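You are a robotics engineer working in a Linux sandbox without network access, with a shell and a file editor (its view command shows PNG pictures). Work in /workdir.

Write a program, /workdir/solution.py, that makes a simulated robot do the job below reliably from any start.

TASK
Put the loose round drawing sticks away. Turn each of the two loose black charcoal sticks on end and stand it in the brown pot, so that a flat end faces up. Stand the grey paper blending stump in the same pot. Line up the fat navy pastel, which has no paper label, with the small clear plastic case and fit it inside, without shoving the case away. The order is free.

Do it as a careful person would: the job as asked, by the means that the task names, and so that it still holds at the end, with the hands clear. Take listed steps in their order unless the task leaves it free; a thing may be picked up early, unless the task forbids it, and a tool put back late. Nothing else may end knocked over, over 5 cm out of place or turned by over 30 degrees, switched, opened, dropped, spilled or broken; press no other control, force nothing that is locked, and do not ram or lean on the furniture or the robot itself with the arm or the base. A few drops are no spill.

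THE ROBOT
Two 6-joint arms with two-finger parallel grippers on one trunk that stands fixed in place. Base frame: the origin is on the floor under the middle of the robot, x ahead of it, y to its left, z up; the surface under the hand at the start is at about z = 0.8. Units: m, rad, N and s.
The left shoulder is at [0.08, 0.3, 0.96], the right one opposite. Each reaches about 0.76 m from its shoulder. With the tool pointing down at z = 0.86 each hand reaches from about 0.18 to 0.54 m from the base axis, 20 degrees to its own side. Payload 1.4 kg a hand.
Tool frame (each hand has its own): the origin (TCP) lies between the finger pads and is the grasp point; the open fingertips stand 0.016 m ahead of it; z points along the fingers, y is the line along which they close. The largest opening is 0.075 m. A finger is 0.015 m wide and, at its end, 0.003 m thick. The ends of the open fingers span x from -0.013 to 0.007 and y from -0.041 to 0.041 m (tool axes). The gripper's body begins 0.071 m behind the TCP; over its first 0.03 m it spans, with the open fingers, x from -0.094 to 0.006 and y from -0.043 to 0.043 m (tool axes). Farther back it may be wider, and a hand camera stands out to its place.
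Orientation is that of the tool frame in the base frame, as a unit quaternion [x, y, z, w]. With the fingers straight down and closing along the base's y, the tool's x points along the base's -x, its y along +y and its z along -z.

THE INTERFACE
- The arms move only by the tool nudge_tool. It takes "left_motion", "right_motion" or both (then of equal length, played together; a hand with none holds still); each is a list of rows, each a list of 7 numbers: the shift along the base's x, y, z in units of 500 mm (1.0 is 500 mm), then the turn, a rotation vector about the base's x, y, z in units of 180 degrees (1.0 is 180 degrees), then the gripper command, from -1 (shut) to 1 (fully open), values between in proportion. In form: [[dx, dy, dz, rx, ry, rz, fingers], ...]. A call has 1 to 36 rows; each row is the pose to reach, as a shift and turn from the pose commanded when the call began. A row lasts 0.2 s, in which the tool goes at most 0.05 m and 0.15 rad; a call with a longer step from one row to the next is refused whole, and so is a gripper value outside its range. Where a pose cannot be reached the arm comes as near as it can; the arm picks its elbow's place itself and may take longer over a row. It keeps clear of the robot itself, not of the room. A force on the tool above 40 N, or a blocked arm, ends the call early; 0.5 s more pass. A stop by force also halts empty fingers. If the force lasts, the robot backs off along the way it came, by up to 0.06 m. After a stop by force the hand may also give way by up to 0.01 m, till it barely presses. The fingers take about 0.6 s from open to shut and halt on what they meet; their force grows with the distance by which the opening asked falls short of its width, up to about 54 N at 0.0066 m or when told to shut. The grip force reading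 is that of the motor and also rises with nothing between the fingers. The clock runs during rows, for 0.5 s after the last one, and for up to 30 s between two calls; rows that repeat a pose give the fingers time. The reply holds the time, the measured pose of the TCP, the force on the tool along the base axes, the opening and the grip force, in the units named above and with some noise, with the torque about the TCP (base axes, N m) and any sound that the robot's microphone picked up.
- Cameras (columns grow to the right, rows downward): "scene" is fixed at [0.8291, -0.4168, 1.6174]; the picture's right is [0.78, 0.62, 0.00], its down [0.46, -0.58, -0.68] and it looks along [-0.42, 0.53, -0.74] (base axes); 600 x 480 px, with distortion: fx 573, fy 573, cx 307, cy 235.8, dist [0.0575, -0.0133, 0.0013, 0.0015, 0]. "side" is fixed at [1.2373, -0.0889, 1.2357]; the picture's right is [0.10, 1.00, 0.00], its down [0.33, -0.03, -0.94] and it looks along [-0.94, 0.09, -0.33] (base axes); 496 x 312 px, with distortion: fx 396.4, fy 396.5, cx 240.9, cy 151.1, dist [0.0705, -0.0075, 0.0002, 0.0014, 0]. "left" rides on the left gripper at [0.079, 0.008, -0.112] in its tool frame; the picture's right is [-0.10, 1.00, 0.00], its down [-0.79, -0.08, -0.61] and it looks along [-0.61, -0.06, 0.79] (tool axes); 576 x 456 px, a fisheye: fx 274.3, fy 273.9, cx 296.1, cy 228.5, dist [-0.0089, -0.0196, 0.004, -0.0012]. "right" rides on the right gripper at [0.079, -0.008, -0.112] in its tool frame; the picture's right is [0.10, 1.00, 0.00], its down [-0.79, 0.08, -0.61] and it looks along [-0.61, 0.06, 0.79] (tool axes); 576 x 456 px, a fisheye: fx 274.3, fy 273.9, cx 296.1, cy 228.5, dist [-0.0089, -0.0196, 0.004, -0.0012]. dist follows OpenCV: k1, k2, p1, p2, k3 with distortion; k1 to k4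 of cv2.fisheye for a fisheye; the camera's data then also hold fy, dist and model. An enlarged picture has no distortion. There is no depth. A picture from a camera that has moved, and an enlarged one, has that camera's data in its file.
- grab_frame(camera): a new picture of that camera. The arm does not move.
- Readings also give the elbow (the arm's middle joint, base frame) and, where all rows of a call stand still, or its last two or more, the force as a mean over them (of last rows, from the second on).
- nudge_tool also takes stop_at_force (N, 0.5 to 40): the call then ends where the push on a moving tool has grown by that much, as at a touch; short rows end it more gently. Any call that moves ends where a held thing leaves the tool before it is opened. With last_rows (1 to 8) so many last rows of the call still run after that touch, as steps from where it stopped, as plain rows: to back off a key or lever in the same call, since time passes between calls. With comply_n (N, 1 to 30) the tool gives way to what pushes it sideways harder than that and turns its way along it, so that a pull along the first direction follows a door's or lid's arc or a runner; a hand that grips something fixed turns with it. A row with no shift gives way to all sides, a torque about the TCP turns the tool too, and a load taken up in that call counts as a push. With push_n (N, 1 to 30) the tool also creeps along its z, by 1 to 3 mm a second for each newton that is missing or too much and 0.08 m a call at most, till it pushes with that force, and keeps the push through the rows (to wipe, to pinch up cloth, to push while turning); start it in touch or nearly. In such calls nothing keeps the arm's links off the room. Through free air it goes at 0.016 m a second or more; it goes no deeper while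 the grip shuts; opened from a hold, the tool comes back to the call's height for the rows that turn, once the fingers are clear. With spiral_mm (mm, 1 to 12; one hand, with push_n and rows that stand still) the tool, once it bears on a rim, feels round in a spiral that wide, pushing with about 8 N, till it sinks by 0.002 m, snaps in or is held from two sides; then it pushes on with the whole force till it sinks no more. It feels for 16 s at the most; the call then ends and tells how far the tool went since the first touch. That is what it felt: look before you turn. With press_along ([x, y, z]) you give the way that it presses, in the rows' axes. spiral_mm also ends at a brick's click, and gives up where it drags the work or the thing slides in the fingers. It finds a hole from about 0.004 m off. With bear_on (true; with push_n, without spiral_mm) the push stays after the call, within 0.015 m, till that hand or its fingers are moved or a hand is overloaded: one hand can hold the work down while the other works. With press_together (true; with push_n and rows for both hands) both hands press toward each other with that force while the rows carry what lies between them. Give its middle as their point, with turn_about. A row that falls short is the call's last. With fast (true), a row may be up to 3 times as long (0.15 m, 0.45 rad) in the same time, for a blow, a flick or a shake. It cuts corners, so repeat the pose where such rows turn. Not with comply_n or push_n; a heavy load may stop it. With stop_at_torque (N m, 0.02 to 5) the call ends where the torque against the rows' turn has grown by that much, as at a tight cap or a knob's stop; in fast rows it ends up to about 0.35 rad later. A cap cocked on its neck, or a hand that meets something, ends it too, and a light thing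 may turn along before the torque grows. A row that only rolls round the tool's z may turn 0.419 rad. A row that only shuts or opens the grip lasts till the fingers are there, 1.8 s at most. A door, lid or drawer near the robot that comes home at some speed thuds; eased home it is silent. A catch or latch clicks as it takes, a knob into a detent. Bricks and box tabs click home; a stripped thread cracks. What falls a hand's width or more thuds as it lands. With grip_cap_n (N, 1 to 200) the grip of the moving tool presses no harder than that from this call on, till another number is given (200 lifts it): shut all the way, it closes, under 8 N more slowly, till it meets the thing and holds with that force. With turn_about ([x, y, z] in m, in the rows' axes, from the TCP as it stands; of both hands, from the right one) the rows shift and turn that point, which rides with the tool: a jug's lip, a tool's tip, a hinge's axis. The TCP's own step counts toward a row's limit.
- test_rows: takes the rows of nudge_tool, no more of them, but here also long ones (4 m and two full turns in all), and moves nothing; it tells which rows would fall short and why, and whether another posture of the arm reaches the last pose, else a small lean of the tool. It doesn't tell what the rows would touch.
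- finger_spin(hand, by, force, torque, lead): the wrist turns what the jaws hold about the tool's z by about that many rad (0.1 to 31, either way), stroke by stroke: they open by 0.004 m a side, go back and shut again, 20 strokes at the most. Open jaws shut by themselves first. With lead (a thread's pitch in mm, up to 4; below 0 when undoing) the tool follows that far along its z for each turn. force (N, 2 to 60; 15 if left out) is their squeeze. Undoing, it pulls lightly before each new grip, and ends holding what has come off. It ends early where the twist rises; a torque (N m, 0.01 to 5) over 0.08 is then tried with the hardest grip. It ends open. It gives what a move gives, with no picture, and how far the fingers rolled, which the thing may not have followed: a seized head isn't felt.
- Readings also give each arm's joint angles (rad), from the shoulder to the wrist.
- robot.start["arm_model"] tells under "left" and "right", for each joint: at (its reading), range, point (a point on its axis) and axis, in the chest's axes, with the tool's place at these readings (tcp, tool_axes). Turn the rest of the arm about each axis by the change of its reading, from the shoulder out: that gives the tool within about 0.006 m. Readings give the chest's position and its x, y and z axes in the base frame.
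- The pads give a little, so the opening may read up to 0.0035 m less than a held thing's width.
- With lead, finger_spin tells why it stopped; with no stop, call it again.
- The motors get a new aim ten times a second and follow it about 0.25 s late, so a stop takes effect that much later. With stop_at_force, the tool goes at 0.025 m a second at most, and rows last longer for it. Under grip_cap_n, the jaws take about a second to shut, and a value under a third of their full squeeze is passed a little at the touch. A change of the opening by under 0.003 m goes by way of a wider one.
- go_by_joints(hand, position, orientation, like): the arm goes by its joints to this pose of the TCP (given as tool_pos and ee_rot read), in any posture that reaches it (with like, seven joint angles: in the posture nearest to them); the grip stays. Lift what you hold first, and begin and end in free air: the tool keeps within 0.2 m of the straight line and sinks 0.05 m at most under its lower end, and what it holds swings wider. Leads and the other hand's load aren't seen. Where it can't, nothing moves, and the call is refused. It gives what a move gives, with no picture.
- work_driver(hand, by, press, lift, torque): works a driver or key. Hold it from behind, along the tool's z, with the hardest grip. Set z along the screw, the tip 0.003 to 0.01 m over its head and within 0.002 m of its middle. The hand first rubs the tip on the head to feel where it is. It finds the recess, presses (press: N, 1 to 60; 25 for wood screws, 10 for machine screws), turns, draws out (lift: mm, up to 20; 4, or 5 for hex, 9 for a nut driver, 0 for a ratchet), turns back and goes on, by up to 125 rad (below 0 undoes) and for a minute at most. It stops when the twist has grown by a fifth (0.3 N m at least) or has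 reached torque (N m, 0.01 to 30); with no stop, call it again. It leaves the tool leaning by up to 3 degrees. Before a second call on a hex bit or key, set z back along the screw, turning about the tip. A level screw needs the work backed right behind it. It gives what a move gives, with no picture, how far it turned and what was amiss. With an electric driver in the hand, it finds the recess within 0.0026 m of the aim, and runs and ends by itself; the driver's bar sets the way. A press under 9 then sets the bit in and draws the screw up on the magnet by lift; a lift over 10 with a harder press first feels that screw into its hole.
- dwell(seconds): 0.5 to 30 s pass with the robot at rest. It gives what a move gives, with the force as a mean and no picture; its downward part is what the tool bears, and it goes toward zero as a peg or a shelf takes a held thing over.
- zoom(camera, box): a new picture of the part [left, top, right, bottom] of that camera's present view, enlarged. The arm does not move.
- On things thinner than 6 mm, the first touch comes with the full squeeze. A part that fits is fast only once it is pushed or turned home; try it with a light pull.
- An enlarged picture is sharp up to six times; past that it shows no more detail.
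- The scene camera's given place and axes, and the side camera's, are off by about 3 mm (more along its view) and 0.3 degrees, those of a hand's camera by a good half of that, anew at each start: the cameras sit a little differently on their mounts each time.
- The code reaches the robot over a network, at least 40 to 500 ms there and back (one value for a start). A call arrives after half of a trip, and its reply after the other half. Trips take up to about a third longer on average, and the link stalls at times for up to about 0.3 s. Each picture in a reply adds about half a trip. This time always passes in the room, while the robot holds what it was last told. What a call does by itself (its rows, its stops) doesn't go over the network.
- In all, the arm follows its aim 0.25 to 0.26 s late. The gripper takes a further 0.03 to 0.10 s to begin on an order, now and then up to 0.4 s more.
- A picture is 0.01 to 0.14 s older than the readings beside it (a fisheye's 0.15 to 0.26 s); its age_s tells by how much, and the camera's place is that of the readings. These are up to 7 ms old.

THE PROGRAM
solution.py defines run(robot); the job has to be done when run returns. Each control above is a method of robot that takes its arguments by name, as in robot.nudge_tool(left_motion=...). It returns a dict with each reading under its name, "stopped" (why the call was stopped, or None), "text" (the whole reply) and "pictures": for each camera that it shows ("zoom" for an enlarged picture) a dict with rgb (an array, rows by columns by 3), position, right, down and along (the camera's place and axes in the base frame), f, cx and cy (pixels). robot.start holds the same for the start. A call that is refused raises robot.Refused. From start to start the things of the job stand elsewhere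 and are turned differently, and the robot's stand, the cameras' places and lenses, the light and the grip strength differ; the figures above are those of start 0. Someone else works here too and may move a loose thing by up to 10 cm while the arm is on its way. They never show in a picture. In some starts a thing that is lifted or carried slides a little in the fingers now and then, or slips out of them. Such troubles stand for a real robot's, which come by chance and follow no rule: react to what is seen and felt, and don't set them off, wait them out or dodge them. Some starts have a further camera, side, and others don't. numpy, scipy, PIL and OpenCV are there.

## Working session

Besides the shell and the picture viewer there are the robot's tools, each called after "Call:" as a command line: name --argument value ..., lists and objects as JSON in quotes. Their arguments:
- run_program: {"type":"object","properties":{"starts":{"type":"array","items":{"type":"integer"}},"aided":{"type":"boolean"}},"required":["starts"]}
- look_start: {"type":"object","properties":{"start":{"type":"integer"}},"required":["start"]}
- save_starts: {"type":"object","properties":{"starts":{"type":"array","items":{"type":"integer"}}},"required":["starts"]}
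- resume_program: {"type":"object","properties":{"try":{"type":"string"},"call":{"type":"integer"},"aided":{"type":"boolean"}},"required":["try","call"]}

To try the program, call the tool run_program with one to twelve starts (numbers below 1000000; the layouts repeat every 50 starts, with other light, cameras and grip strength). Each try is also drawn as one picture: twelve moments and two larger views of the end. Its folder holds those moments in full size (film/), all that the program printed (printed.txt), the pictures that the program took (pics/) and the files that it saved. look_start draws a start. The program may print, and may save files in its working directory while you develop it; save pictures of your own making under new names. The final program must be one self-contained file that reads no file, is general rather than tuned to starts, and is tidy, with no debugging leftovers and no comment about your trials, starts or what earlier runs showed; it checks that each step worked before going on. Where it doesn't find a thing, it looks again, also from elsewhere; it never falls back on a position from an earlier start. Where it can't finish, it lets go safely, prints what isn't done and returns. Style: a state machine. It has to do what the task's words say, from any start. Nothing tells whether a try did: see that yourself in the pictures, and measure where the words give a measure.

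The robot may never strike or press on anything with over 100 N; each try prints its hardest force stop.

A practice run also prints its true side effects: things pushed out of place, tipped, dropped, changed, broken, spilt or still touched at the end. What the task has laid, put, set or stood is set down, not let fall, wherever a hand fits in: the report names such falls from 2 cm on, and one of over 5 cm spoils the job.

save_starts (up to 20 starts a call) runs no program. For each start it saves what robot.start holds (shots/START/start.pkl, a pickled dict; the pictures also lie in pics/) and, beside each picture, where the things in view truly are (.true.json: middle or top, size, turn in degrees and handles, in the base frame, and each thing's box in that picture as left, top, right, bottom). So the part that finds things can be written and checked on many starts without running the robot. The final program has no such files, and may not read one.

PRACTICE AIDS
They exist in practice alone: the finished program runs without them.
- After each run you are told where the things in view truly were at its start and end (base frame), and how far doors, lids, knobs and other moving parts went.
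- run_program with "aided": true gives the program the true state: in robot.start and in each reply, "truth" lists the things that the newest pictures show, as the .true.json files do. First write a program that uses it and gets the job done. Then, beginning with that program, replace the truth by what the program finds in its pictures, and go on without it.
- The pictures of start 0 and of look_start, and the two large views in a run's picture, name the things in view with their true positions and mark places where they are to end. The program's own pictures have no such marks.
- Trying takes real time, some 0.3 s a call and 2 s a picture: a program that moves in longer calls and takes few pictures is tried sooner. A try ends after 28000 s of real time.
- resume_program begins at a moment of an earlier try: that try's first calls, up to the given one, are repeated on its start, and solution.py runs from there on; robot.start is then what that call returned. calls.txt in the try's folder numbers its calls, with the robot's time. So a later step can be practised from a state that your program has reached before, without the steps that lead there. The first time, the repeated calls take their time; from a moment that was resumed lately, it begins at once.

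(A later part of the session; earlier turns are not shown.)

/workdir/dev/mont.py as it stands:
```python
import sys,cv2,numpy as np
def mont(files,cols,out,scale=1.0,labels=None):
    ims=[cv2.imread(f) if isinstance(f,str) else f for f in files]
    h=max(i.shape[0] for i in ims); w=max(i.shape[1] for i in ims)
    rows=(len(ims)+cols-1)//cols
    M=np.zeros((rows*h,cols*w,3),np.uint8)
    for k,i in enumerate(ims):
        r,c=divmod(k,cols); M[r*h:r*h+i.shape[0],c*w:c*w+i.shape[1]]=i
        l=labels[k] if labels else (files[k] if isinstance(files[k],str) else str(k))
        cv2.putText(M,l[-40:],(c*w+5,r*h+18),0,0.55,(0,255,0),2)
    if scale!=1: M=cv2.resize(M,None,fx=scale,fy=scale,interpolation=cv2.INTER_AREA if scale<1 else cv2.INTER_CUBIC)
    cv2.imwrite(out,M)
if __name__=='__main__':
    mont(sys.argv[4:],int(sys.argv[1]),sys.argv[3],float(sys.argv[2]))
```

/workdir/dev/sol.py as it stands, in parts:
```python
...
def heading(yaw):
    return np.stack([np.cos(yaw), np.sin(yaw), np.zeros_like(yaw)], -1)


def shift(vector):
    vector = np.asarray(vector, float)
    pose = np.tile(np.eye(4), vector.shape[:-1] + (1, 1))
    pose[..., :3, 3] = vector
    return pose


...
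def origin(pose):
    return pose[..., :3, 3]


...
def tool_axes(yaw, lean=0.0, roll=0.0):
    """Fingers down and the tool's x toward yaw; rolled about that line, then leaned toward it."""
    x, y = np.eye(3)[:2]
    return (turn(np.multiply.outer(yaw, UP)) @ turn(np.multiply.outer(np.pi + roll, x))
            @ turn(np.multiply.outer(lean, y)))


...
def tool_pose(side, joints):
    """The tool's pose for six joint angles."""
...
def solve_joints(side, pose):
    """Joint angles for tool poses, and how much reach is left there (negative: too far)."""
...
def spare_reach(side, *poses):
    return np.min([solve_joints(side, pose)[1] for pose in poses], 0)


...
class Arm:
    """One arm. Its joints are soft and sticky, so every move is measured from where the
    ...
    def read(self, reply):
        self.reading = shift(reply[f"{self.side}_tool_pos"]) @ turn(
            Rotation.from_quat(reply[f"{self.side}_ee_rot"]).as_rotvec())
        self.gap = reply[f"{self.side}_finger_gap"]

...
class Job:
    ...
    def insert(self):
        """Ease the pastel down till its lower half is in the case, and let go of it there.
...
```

```bash
cd /workdir; ls runs/014_start8 runs/014_start8/film | head -50; grep -E '^#(10[0-9]|11[0-2]) ' runs/014_start8/moves.txt | cut -c1-420
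```

```text
runs/014_start8:
calls.txt
ev.pkl
film
film.png
log.txt
moves.txt
pics
printed.txt
solution.py

runs/014_start8/film:
00_0s.png
01_24s.png
02_66s.png
03_86s.png
04_123s.png
05_155s.png
06_210s.png
07_248s.png
08_315s.png
09_364s.png
10_467s.png
11_488s.png
#101 t213.1 go<_g<touch_table r rows9 cmd 6,18,-41 got 8,15,-27 at 552,42,833 F [11  4  4]  T[na 359,-104,815 y-155 t84] T[cl 360,-105,813 y-155 t0] | right joints allow a turn about the tool's z of: [0.349, -0.175] / stops so far: 1
#102 t214.3 go<_g<rise r rows2 cmd 0,0,-6 got -0,0,-0 at 552,42,832 F [11  3  6]  T[na 359,-104,815 y-155 t84] T[cl 360,-105,813 y-155 t0] | right joints allow a turn about the tool's z of: [0.349, -0.175] / stops so far: 1
#103 t215.4 go<_g<rise r rows2 cmd 0,0,11 got -0,-1,0 at 551,42,833 F [-4 -4  1]  T[na 359,-104,815 y-155 t84] T[cl 360,-105,813 y-155 t0] | right joints allow a turn about the tool's z of: [0.349, -0.175] / stops so far: 1
#105 t218.8 go<_g<touch_table r rows10 cmd -4,4,-5 got -2,6,5 at 549,48,838 F [-8 -4  0]  T[na 359,-104,815 y-155 t84] T[cl 360,-105,813 y-155 t0] | right joints allow a turn about the tool's z of: [0.349, -0.175] / stops so far: 2, the hardest at 40 N / stopped in row 10 (right hand): the force on the tool passed its limit at 40 N (the readings are from after the stop); the commanded pose is now the measured one
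#106 t220.0 go<_g<rise r rows2 cmd 0,0,-6 got -1,-1,-5 at 548,47,833 F [5 2 1]  T[na 359,-104,815 y-155 t84] T[cl 360,-105,813 y-155 t0] | right joints allow a turn about the tool's z of: [0.349, -0.175] / stops so far: 2, the hardest at 40 N
#107 t221.1 go<_g<rise r rows2 cmd 0,0,-6 got -1,0,-0 at 548,47,833 F [7 4 4]  T[na 359,-104,815 y-155 t84] T[cl 360,-105,813 y-155 t0] | right joints allow a turn about the tool's z of: [0.349, -0.175] / stops so far: 2, the hardest at 40 N
#108 t222.3 go<_g<rise r rows2 cmd 0,0,8 got -1,0,0 at 547,48,833 F [-1 -1  0]  T[na 359,-104,815 y-155 t84] T[cl 360,-105,813 y-155 t0] | right joints allow a turn about the tool's z of: [0.349, -0.175] / stops so far: 2, the hardest at 40 N
#110 t225.7 set_fingers<_set<grip r rows1 cmd 0,0,0 got 1,0,1 at 548,48,833 F [-7 -5  0]  T[na 359,-104,815 y-155 t84] T[cl 360,-105,813 y-155 t0] | right joints allow a turn about the tool's z of: [0.349, -0.175] / stops so far: 2, the hardest at 40 N
#111 t227.6 go<_g<rise r rows6 cmd 0,0,65 got -11,-7,28 at 537,41,861 F [-2 -1 -3]  T[ch 521,20,805 y-61 t18 f799] T[po 721,-9,842 y-155 t0] | right hand out of reach, approached as far as the arm can: row 5 (row 5: the arm can't take that pose from this posture; short by 0.007 m and 0.0 rad) / right joints allow a turn about the tool's z of: [0.349, 0.0] / stops so far: 2, the hardest at 40 N / stopped in row 6 (rig
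#112 t228.5 go<_g<rise r rows5 cmd 0,0,60 got 12,6,38 at 550,47,900 F [-3 -1  0]  T[ch 521,20,805 y-61 t19 f799] T[po 721,-9,842 y-155 t0] | right hand out of reach, approached as far as the arm can: row 1 (row 1: the arm can't take that pose from this posture; short by 0.008 m and 0.0 rad) / right joints allow a turn about the tool's z of: [0.349, 0.0] / stops so far: 2, the hardest at 40 N
```

```bash
cd /workdir; sed -n '44,54p' runs/014_start8/calls.txt | cut -c1-300; ls runs/014_start8/pics | head -20; grep -c 'out of reach' runs/01[34]*/moves.txt; grep -h -o -E '\(row [0-9]+: [^;]*;' runs/014*/moves.txt | sed 's/row [0-9]*: //' | sort | uniq -c
```

```text
44 96.4 s nudge_tool
45 96.7 s grab_frame
46 102.1 s nudge_tool
47 102.3 s grab_frame
48 105.2 s nudge_tool
49 106.9 s nudge_tool
50 108.1 s nudge_tool
51 109.0 s nudge_tool
52 115.7 s nudge_tool
53 116.0 s grab_frame
54 117.0 s grab_frame
000_left.json
000_left.png
000_right.json
000_right.png
000_scene.json
000_scene.png
000_side.json
000_side.png
004_scene.json
004_scene.png
005_zoom.json
005_zoom.png
006_zoom.json
006_zoom.png
007_zoom.json
007_zoom.png
009_zoom.json
009_zoom.png
012_left.json
012_left.png
runs/014_start11/moves.txt:5
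runs/014_start15/moves.txt:0
runs/014_start23/moves.txt:4
runs/014_start25/moves.txt:2
runs/014_start27/moves.txt:2
runs/014_start39/moves.txt:4
runs/014_start8/moves.txt:16
runs/014_start9/moves.txt:0
      3 (joint 3, 4 at its end (1 is at the shoulder);
      1 (joint 4 at its end (1 is at the shoulder);
      7 (the arm can't take that pose from this posture;
     22 (the arm is stretched;
```

```bash
cd /workdir; grep -H 'out of reach' runs/014*/moves.txt | grep -v start8/ | sed -E 's/T\[[^]]*\]//g; s/hand out of reach, approached as far as the arm can//; s/\/ (left|right) joints allow.*//; s/runs.014_//; s/moves.txt//' | cut -c1-220
```

```text
start11/:#41 t104.1 go<_g<stand l rows12 cmd 101,30,-9 got 91,27,50 at 709,102,1076 F [-3  0  2]    | left : row 8 (row 8: the arm is stretched; short by 0.009 m and 0.017 rad) 
start11/:#132 t294.5 go<_g<stand l rows10 cmd 51,-71,-15 got 43,-59,28 at 689,109,1061 F [-3  1  2]    | left : row 6 (row 6: the arm is stretched; short by 0.015 m and 0.017 rad) 
start11/:#181 t391.1 go<_g<rise r rows6 cmd 0,0,65 got -13,1,13 at 563,-482,849 F [-3  2 -5]    | right : row 5 (row 5: the arm can't take that pose from this posture; short by 0.014 m and 0.0 rad) 
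start11/:#183 t393.9 swing<g<stand r rows30 cmd 19,550,171 got 25,49,27 at 588,-432,877 F [ 0 -3 -6]    | right : row 6 (row 6: the arm can't take that pose from this posture; short by 0.016 m and 0.07 rad) 
start11/:#273 t589.6 swing<g<lay r rows12 cmd -5,-7,15 got -0,0,-0 at 571,-416,858 F [ 2 -1 -5]    | right : row 1 (row 1: joint 4 at its end (1 is at the shoulder); short by 0.005 m and 0.0 rad) 
start23/:#29 t61.6 go<_g<stand l rows15 cmd -93,-20,128 got -73,-9,101 at 705,93,1027 F [-4  2 -3]    | left : row 13 (row 13: the arm is stretched; short by 0.013 m and 0.052 rad) 
start23/:#122 t246.5 go<_g<rise l rows4 cmd 0,0,37 got -5,1,7 at 785,99,941 F [-8  2  1]    | left : row 3 (row 3: the arm is stretched; short by 0.005 m and 0.0 rad) 
start23/:#132 t264.0 go<_g<stand l rows14 cmd -63,64,117 got -65,59,96 at 717,156,1030 F [-8  1 -2]    | left : row 13 (row 13: the arm is stretched; short by 0.006 m and 0.035 rad) 
start23/:#168 t337.9 go<_g<stand l rows16 cmd -65,75,134 got -56,57,117 at 720,158,1053 F [-4  0 -2]    | left : row 14 (row 14: the arm is stretched; short by 0.006 m and 0.017 rad) 
start25/:#18 t45.5 go<_g<stand l rows12 cmd 104,34,3 got 97,35,39 at 757,93,1076 F [-2  1  2]    | left : row 8 (row 8: the arm is stretched; short by 0.009 m and 0.035 rad) 
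start25/:#147 t316.7 go<_g<stand l rows10 cmd 58,-51,-6 got 43,-34,15 at 732,118,1031 F [0 0 1]    | left : row 5 (row 5: the arm is stretched; short by 0.009 m and 0.017 rad) 
start27/:#22 t53.2 go<_g<stand l rows12 cmd 106,5,13 got 101,3,70 at 680,36,1094 F [1 0 0]    | left : row 8 (row 8: the arm is stretched; short by 0.005 m and 0.0 rad) 
start27/:#50 t111.2 go<_g<stand l rows13 cmd 75,-96,-1 got 65,-81,44 at 680,29,1074 F [-6  3  1]    | left : row 8 (row 8: the arm is stretched; short by 0.006 m and 0.0 rad) 
start39/:#18 t49.0 go<_g<stand l rows11 cmd 91,26,0 got 67,21,46 at 733,56,1062 F [-5  1  1]    | left : row 6 (row 6: the arm is stretched; short by 0.01 m and 0.017 rad) 
start39/:#85 t197.0 swing<g<stand l rows32 cmd 268,177,168 got 266,169,195 at 683,105,1051 F [-4  0  1]    | left : row 28 (row 28: the arm is stretched; short by 0.009 m and 0.035 rad) 
start39/:#101 t222.5 go<_g<stand l rows14 cmd -56,67,131 got -48,53,121 at 706,101,1035 F [-6  0 -1]    | left : row 12 (row 12: the arm is stretched; short by 0.003 m and 0.017 rad) 
start39/:#160 t396.7 go<_g<stand l rows11 cmd 63,-77,-16 got 50,-61,38 at 740,62,1061 F [-4  2  1]    | left : row 6 (row 6: the arm is stretched; short by 0.005 m and 0.0 rad) 
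```

```bash
cd /workdir; cat dev/e1.py; grep -E 'near #(151|160|174)|spot bl' runs/014_start8/log.txt; sed -n '200,260p' runs/014_start8/log.txt | cut -c1-200 | grep -v spot; python3 dev/e1.py runs/014_start8 151 160 174
```

```text
import sys,pickle,numpy as np,cv2
sys.path.insert(0,'/workdir/dev')
from sol import *
from mont import mont
K={k.name:k for k in (CHARCOAL,STUMP,PASTEL,CASE,POT)}
def load(run): return pickle.load(open('/workdir/runs/%s/ev.pkl'%run,'rb'))
def view_of(e):
    v=View(e['pic']); v.eye=e['eye']; m=np.unpackbits(e['nan'])[:v.colours[...,0].size].reshape(v.colours.shape[:2]).astype(bool); v.colours[m]=np.nan; return v
def draw(v,things,col=(0,255,0),img=None,S=2,gain=1):
    if img is None:
        img=cv2.resize(np.uint8(np.clip(v.picture['rgb'][...,::-1].astype(float)*gain,0,255)),None,fx=S,fy=S,interpolation=cv2.INTER_CUBIC)
    for t in things:
        for part,spots,n in outlines(v,t.kind,t.pose):
            for p in v.pixels(spots): cv2.circle(img,tuple(np.int32(np.round((p+.5)*S-.5))),1,col,-1)
    return img
def show(e,S=2,exp=True,gain=1):
    v=view_of(e); img=draw(v,[Thing(K[n],p,s) for n,p,s in e['things']],S=S,gain=gain)
    if exp and e['tag'] in('near','pot'): draw(v,[Thing(K[e['exp'][0]],e['exp'][1])],(0,0,255),img,S)
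    return img
if __name__=='__main__':
    ev=load(sys.argv[1]); ns=[int(a) for a in sys.argv[2:]]; ims=[]
    for n in ns:
        es=[e for e in ev if e.get('pic',{}).get('n')==n]; img=show(es[0])
        for e in es[1:]: draw(view_of(e),[Thing(K[n],p,s) for n,p,s in e['things']],(0,255,255),img)
        cv2.putText(img,str(n),(10,30),0,1,(0,0,255),2); ims.append(img)
    h=max(i.shape[0] for i in ims); w=max(i.shape[1] for i in ims); ims=[cv2.copyMakeBorder(i,0,h-i.shape[0],0,w-i.shape[1],0) for i in ims]
    c=1 if len(ims)==1 else 2 if len(ims)<=4 else 3
    while len(ims)%c: ims.append(np.zeros_like(ims[0]))
    out=np.vstack([np.hstack(ims[i:i+c]) for i in range(0,len(ims),c)]); f=min(1,1700/out.shape[1]); cv2.imwrite('/tmp/e.png',cv2.resize(out,None,fx=f,fy=f,interpolation=cv2.INTER_AREA))
  spot bl bl 368,223,807 y32 s0.78
  spot bl bl 368,223,807 y32 s0.77
  spot bl bl 524,202,807 y31 s0.76
  spot bl bl 524,202,807 y31 s0.76
  spot bl bl 524,202,807 y31 s0.76
  spot bl bl 524,202,807 y31 s0.68
  near #151 None d   T[bl 524,201,812 y-153 t29 f796]
  spot bl bl 656,204,807 y180 s0.55
  near #160 None d   T[bl 524,201,812 y-153 t29 f796]
  spot bl 
  near #174 None d   T[bl 524,201,812 y-153 t29 f796]
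  spot bl 
  spot bl bl 474,242,807 y59 s0.68
  spot bl 
  edge 0.302 stood 2 boxed True things 4
CHOOSE #185 t=364
  plan bl 524,202,807 y31 s0.77 left b10 r15 cost 10.0 via bl 467,240,807 y60 s0.00
APPROACH #185 t=364
  swing #186 l True to 524,206,864 miss -0.7,-1.8,-4.1 gap38.2
  near #187 bl 526,201,816 y26 s0.92 d 2.8,-0.9,9.2  T[bl 524,201,812 y-153 t29 f796]
GRIP #187 t=385
  touch #189 True misread -1.2 miss -2.2,-0.4,-3.3
  near #190 bl 526,200,815 y25 s0.70 d -0.2,-1.3,8.4  T[bl 524,201,812 y-153 t29 f796]
  fingers #191 0 gap 13.2 at 527,207,819  =>  T[ch 728,-1,866 y-38 t84 f804] T[po 721,-9,842 y-155 t0]
LAY #192 t=395
  swing #193 l True to 466,238,862 miss 17.3,1.9,-16.3 gap13.2
  touch #196 True misread 2.5 miss -3.8,0.6,-0.3
  fingers #197 38 gap 37.9 at 462,241,819  T[bl 474,244,810 y59 t14 f797] T[po 721,-9,842 y-155 t0] =>  T[bl 473,244,807 y59 t14 f799] T[po 721,-9,842 y-155 t0]
SURVEY #198 t=412
  swing #199 l True to 220,470,950 miss -1.7,1.2,-6.4 gap38.2
  edge 0.302 stood 2 boxed True things 4
CHOOSE #204 t=419
  plan bl 474,242,807 y59 s0.68 left b18 r0 cost 0.2 
APPROACH #204 t=419
  swing #205 l True to 451,203,862 miss -3.3,1.5,-4.5 gap38.2
  near #206 bl 475,240,811 y59 s0.97 d 0.4,-2.3,4.0  T[bl 473,244,807 y59 t14 f799]
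GRIP #206 t=433
  touch #209 True misread 3.3 miss -0.6,-2.3,-0.2
  near #210 bl 473,242,806 y59 s0.82 d -2.3,1.8,-1.0  T[bl 473,244,807 y59 t14 f799]
  fingers #211 0 gap 13.2 at 458,200,817  =>  T[bl 482,239,807 y58 t15 f798] T[po 721,-9,842 y-155 t0]
STAND #212 t=444
  held #213 37.5,0.0,23.3 -> 39.8,1.1,25.2 b19->21 s0.71  true-in-tool 40,1,25 wt2  T[bl 471,244,851 y58 t11 f842]
  swing #214 l True to 659,78,1024 miss -2.3,3.3,7.8 gap13.2
  held #215 39.8,1.1,25.2 -> 39.0,-0.2,25.5 b21->21 s0.71  true-in-tool 50,2,27 wt75  T[bl 655,80,960 y153 t70 f889]
  pot #215 po 731,-13,858 y0 s0.51 d 9,-1,15 tilt [-1.3  0.8]  T[po 721,-9,842 y-155 t0]
  go #216 miss 5.0,-8.0,-42.8  T[bl 713,9,1011 y46 t90 f938] T[po 721,-9,842 y-155 t0]
  lower #227 left -0.1  T[bl 728,-2,876 y148 t83 f803] T[po 721,-9,842 y-155 t0]
  fingers #228 38 gap 38.2 at 723,-7,935  T[bl 728,-2,876 y148 t83 f803] T[po 721,-9,842 y-155 t0] =>  T[bl 730,-6,875 y140 t79 f802] T[po 721,-9,842 y-155 t0]
  go #229 miss 3.5,3.7,-0.0  T[bl 730,-6,875 y140 t79 f802] T[po 721,-9,842 y-155 t0]
SURVEY #229 t=476
  swing #230 l True to 220,470,950 miss -2.8,-2.5,3.5 gap38.2
  gained True
  edge 0.302 stood 3 boxed True things 3
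CHOOSE #234 t=482
FINISH #234 t=482Traceback (most recent call last):
  File "/workdir/dev/e1.py", line 21, in <module>
    ev=load(sys.argv[1]); ns=[int(a) for a in sys.argv[2:]]; ims=[]
  File "/workdir/dev/e1.py", line 6, in load
    def load(run): return pickle.load(open('/workdir/runs/%s/ev.pkl'%run,'rb'))
                                      ~~~~^^^^^^^^^^^^^^^^^^^^^^^^^^^^^^^^^^^^
FileNotFoundError: [Errno 2] No such file or directory: '/workdir/runs/runs/014_start8/ev.pkl'
```

```bash
cd /workdir; python3 dev/e1.py 014_start8 151 160 174 187
```

```text
(no output)
```

View /tmp/e.png

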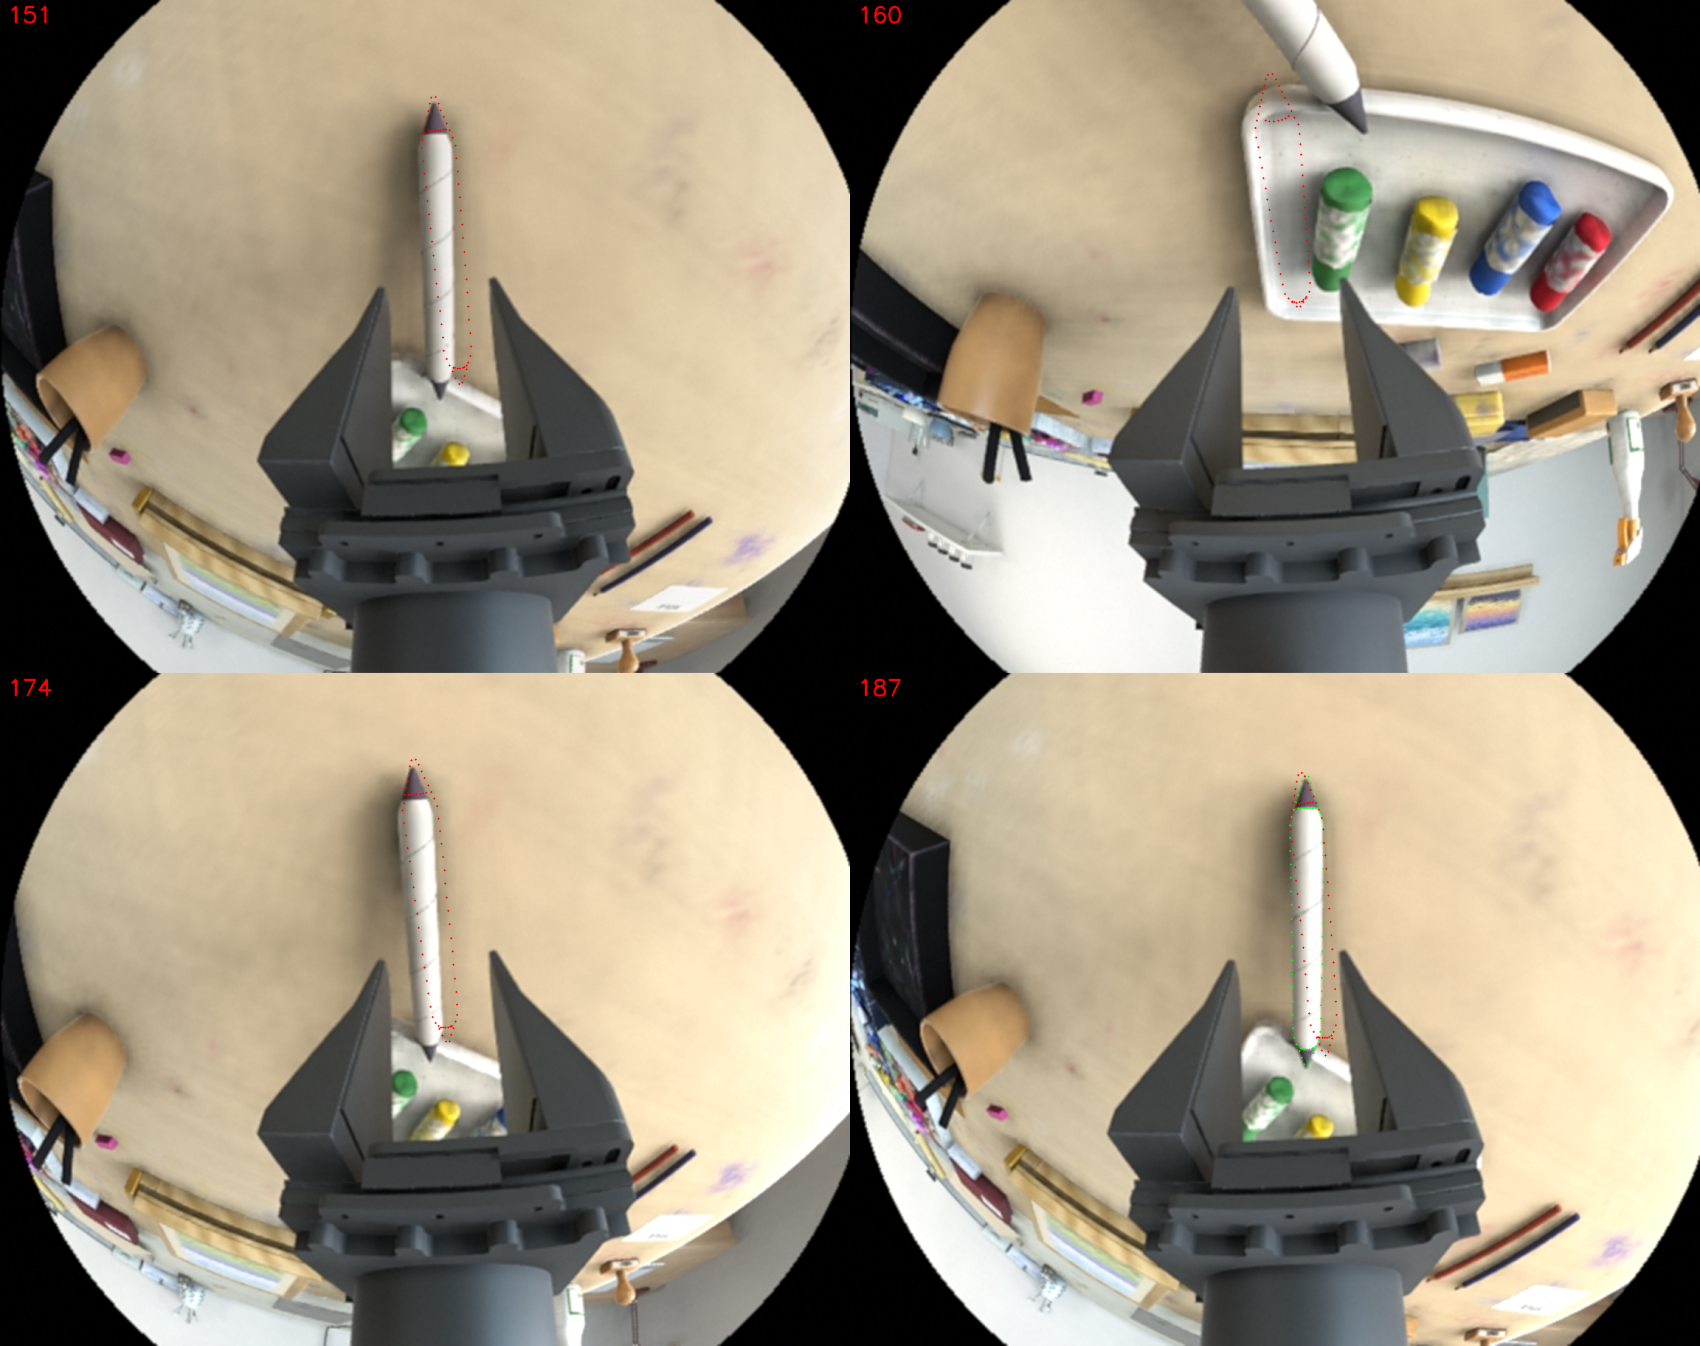

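```bash
cd /workdir; cat dev/build.sh; cat dev/sol.py > solution.py; cat >> solution.py <<'EOF'

def run(robot):
    a=Arm(robot,'left'); side='left'
    print(robot.start['arm_model']['left'])
    def show(tag,r):
        a.read(r); j=np.array(r['left_joint angles']); j6=np.delete(j,2); m=tool_pose(side,j6)
        print(tag,'t',r['time'],'pos',np.round(origin(a.reading),4),'model-err',np.round(1000*(origin(m)-origin(a.reading)),1),'j',j,'spare %.4f'%spare_reach(side,a.reading), r['stopped'], [x for x in r['text'].split('\n') if 'reach' in x])
    def joints(p):
        j=solve_joints(side,p)[0]; r=robot.go_by_joints(hand=side,position=[float(x) for x in origin(p)],orientation=[float(x) for x in Rotation.from_matrix(p[:3,:3]).as_quat()],like=[float(x) for x in np.insert(j,2,0)]); return r
    for pitch,z in ((20,1.0),(80,0.9)):
        base=tool_axes(np.pi-0.2,np.radians(pitch)-np.pi/2); out=heading(-0.2)
        for d in np.arange(0.4,0.9,0.0005):
            p=shift(np.array([0.06,0.3,z])+d*out)@base
            if spare_reach(side,p)<0.015 and d>0.5: break
        print('goal',np.round(origin(p),4),'spare',spare_reach(side,p),np.round(solve_joints(side,p)[0],3))
        show('joints',joints(p))
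        rows=[[*(out*k*0.001/0.5),0,0,0,1] for k in range(1,31)]
        rows=[[float(x) for x in r] for r in rows]
        print([round(1000*float(spare_reach(side,shift(out*k*0.001)@p)),1) for k in range(1,31)])
        print(robot.test_rows(left_motion=rows)['text'][:700])
        show('out',robot.nudge_tool(left_motion=[[float(x) for x in (*(out*k*0.01/0.5),0,0,0,1)] for k in range(1,5)]))
        print(robot.test_rows(left_motion=[[0,0,0,0,0,0,1]]+[[float(x) for x in (*(-out*k*0.001/0.5),0,0,0,1)] for k in range(1,31)])['text'][:700])
        show('back',robot.nudge_tool(left_motion=[[float(x) for x in (*(-out*k*0.01/0.5),0,0,0,1)] for k in range(1,5)]))
        print(robot.test_rows(left_motion=rows)['text'][:700])
        show('joints',joints(p))
        show('joints',joints(p))
EOF
```

```text
cd /workdir; cat src/[a-z]_*.py > dev/sol.py
if [ "$1" = final ]; then cp dev/sol.py solution.py; else cat dev/sol.py dev/hook.py > solution.py; fi
```

Call:
run_program --starts '[8]' --aided true

```text
start 8: the program ran to its end; ended at 14 s after 16 calls; force stops 0; side effects: none; picture: runs/015_start8/film.png
truly, at the start (base frame, m): charcoal stick middle [0.547, 0.033, 0.805], turned -62.0 degrees; brush water pot middle [0.721, -0.009, 0.842], turned -155.0 degrees; charcoal stick middle [0.457, 0.11, 0.805], turned -97.0 degrees; paper blending stump middle [0.366, 0.225, 0.807], turned -149.0 degrees; fat pastel middle [0.385, 0.004, 0.811], turned -135.0 degrees; clear case top [0.359, -0.105, 0.804], turned -154.0 degrees; clear pastel case middle [0.359, -0.105, 0.813], turned -154.0 degrees; blue working pastel middle [0.644, 0.299, 0.812], turned -7.0 degrees; green working pastel middle [0.644, 0.227, 0.812], turned -7.0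 degrees; pastel dish middle [0.65, 0.28, 0.807], turned -94.0 degrees; square pastel middle [0.61, -0.454, 0.815], turned -90.0 degrees; yellow working pastel middle [0.656, 0.263, 0.812], turned -1.0 degrees; red working pastel middle [0.656, 0.335, 0.812], turned -1.0 degrees; square pastel middle [0.63, -0.454, 0.815], turned -89.0 degrees; square pastel middle [0.61, -0.501, 0.815], turned -90.0 degrees; square pastel middle [0.65, -0.453, 0.815], turned -90.0 degrees
truly, at the end (base frame, m): charcoal stick middle [0.547, 0.033, 0.805], turned -62.0 degrees; brush water pot middle [0.721, -0.009, 0.842], turned -155.0 degrees; charcoal stick middle [0.457, 0.11, 0.805], turned -97.0 degrees; paper blending stump middle [0.366, 0.225, 0.807], turned -149.0 degrees; fat pastel middle [0.385, 0.004, 0.811], turned -135.0 degrees; clear case top [0.359, -0.105, 0.804], turned -154.0 degrees; green working pastel middle [0.644, 0.227, 0.812], turned -7.0 degrees; yellow working pastel middle [0.656, 0.263, 0.812], turned -1.0 degrees; pastel dish middle [0.65, 0.28, 0.807], turned -94.0 degrees; blue working pastel middle [0.644, 0.299, 0.812], turned -7.0 degrees; red working pastel middle [0.656, 0.335, 0.812], turned -1.0 degrees; clear pastel case middle [0.359, -0.105, 0.813], turned -154.0 degrees; thick pastel middle [0.775, 0.27, 0.809], turned -70.0 degrees; square pastel middle [0.61, -0.454, 0.815], turned -90.0 degrees; square pastel middle [0.63, -0.454, 0.815], turned -89.0 degrees; square pastel middle [0.61, -0.501, 0.815], turned -90.0 degrees
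nd would fall short: row 19, 20, 21, 22, 23, 24, 25, 26, 27, 28, 29, 30 (row 19: the arm is stretched; short by 0.004 m and 0.0 rad; no clear posture reaches the last pose from here; it does with the tool turned by [-0.105, -0.506, 0.0] rad about the base axes)
out t 3.0 pos [0.7668 0.1571 1.011 ] model-err [-188.8  418.2   52.8] j [0.201 1.183 0.    0.351 0.36  1.574 0.002] spare 0.0004 None ['left hand out of reach, approached as far as the arm can: row 2 (row 2: the arm is stretched; short by 0.004 m and 0.0 rad)']
every row is in reach
back t 4.8 pos [0.7285 0.1651 0.9865] model-err [-184.7  402.1   61.5] j [0.199 0.88  0.    0.979 0.094 1.574 0.002] spare 0.0349 None []
every row is in reach
joints t 6.1 pos [0.7507 0.1601 1.0118] model-err [-188.6  411.9   53.7] j [0.201 0.984 0.    0.73  0.182 1.574 0.002] spare 0.0150 None []
joints t 7.1 pos [0.7505 0.16   1.01  ] model-err [-188.   412.1   53.4] j [0.201 0.988 0.    0.73  0.183 1.574 0.002] spare 0.0155 None []
goal [0.55   0.2007 0.9   ] spare 0.0005401897242082176 [-0.2    1.161  0.332  1.475  0.     0.   ]
joints t 8.5 pos [0.5582 0.1994 0.9073] model-err [-69.1 356.8 162. ] j [0.199 1.115 0.    0.393 1.41  1.569 0.   ] spare 0.0015 None []
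[-0.4, -1.3, -2.3, -3.2, -4.1, -5.1, -6.0, -6.9, -7.9, -8.8, -9.7, -10.7, -11.6, -12.6, -13.5, -14.4, -15.4, -16.3, -17.2, -18.2, -19.1, -20.1, -21.0, -21.9, -22.9, -23.8, -24.8, -25.7, -26.6, -27.6]
left hand would fall short: row 6, 7, 8, 9, 10, 11, 12, 13, 14, 15, 16, 17, 18, 19, 20, 21, 22, 23, 24, 25, 26, 27, 28, 29, 30 (row 6: the arm can't take that pose from this posture; short by 0.004 m and 0.0 rad; no clear posture reaches the last pose from here; it does with the tool turned by [0.14, -0.209, 0.035] rad about the base axes)
out t 9.7 pos [0.5663 0.1976 0.9059] model-err [-73.2 359.4 160.8] j [0.199 1.148 0.    0.335 1.407 1.569 0.   ] spare 0.0008 None ['left hand out of reach, approached as far as the arm can: row 1 (row 1: joint 4 at its end (1 is at the shoulder); short by 0.01 m and 0.0 rad)']
every row is in reach
back t 11.5 pos [0.5077 0.2092 0.8913] model-err [-56.7 340.2 164.5] j [0.201 0.822 0.    1.005 1.168 1.569 0.   ] spare 0.0373 None []
every row is in reach
joints t 13.1 pos [0.5528 0.1998 0.9064] model-err [-65.5 357.  162.7] j [0.201 1.122 0.    0.384 1.436 1.571 0.   ] spare 0.0012 None []
joints t 14.1 pos [0.5586 0.1986 0.9043] model-err [-69.1 358.6 162.5] j [0.201 1.124 0.    0.387 1.41  1.571 0.   ] spare 0.0011 None []
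```

```bash
cd /workdir; cat dev/sol.py > solution.py; cat >> solution.py <<'EOF'

def run(robot):
    r=robot.start
    print(r['left_joint angles'],r['left_elbow'],r['left_tool_pos'],r['left_ee_rot'])
    a=Arm(robot,'left'); side='left'
    print(np.round(solve_joints(side,a.reading)[0],3),spare_reach(side,a.reading))
    p=shift([-0.02,0.01,0])@a.reading
    j=solve_joints(side,p)[0]
    like=[-j[0],j[1],0,j[2],j[3],np.pi/2+j[4],j[5]]
    for k in range(2):
        r=robot.go_by_joints(hand=side,position=[float(x) for x in origin(p)],orientation=[float(x) for x in Rotation.from_matrix(p[:3,:3]).as_quat()],like=[float(x) for x in like])
        a.read(r)
        print(np.round(like,3),r['time'],r['left_joint angles'],r['left_tool_pos'],np.round(solve_joints(side,a.reading)[0],3))
EOF
```

```text
(no output)
```

Call:
resume_program --try "014_start8" --call 51 --aided true

```text
start 8: the program ran to its end; ended at 111 s after 2 calls; force stops 0; side effects: stump is still touched; picture: runs/016_start8/film.png
truly, at the start (base frame, m): charcoal stick middle [0.547, 0.033, 0.805], turned -62.0 degrees; brush water pot middle [0.721, -0.009, 0.842], turned -155.0 degrees; charcoal stick middle [0.457, 0.11, 0.805], turned -97.0 degrees; paper blending stump middle [0.366, 0.225, 0.807], turned -149.0 degrees; fat pastel middle [0.385, 0.004, 0.811], turned -135.0 degrees; clear case top [0.359, -0.105, 0.804], turned -154.0 degrees; clear pastel case middle [0.359, -0.105, 0.813], turned -154.0 degrees; blue working pastel middle [0.644, 0.299, 0.812], turned -7.0 degrees; green working pastel middle [0.644, 0.227, 0.812], turned -7.0 degrees; pastel dish middle [0.65, 0.28, 0.807], turned -94.0 degrees; square pastel middle [0.61, -0.454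, 0.815], turned -90.0 degrees; yellow working pastel middle [0.656, 0.263, 0.812], turned -1.0 degrees; red working pastel middle [0.656, 0.335, 0.812], turned -1.0 degrees; square pastel middle [0.63, -0.454, 0.815], turned -89.0 degrees; square pastel middle [0.61, -0.501, 0.815], turned -90.0 degrees; square pastel middle [0.65, -0.453, 0.815], turned -90.0 degrees
truly, at the end (base frame, m): charcoal stick middle [0.547, 0.033, 0.805], turned -62.0 degrees; brush water pot middle [0.721, -0.009, 0.842], turned -155.0 degrees; charcoal stick middle [0.732, 0.004, 0.862], turned -126.0 degrees; paper blending stump middle [0.69, 0.016, 0.999], turned 76.0 degrees; fat pastel middle [0.385, 0.004, 0.811], turned -135.0 degrees; clear case top [0.359, -0.105, 0.804], turned -154.0 degrees; green working pastel middle [0.644, 0.227, 0.812], turned -7.0 degrees; yellow working pastel middle [0.656, 0.263, 0.812], turned -1.0 degrees; rose pastel middle [0.92, -0.05, 0.806], turned -55.0 degrees; pastel dish middle [0.65, 0.28, 0.807], turned -94.0 degrees; thick pastel middle [0.775, 0.27, 0.809], turned -70.0 degrees; big box lid middle [0.744, -0.257, 0.823], turned -90.0 degrees; blue working pastel middle [0.644, 0.299, 0.812], turned -7.0 degrees; red working pastel middle [0.656, 0.335, 0.812], turned -1.0 degrees; clear pastel case middle [0.359, -0.105, 0.813], turned -154.0 degrees; square pastel middle [0.61, -0.454, 0.815], turned -90.0 degrees
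[0.463, 1.169, 0.0, 0.188, 0.578, 1.63, -0.106] [0.2949, 0.1831, 1.0629] [0.6913, 0.0019, 1.0474] [0.214, 0.795, -0.076, 0.562]
[-0.462  1.124  0.281  0.531  0.061  0.105] 0.00010556280308748889
[0.462 0.85  0.    0.804 0.282 1.631 0.105] 110.3 [0.461, 1.199, 0.0, 0.04, 0.726, 1.63, -0.105] [0.6778, 0.0092, 1.0595] [-0.461  1.004  0.44   0.521  0.058  0.106]
[0.462 0.85  0.    0.804 0.282 1.631 0.105] 111.3 [0.461, 1.199, 0.0, 0.04, 0.726, 1.63, -0.105] [0.6778, 0.0092, 1.0597] [-0.461  1.006  0.437  0.523  0.058  0.106]
```

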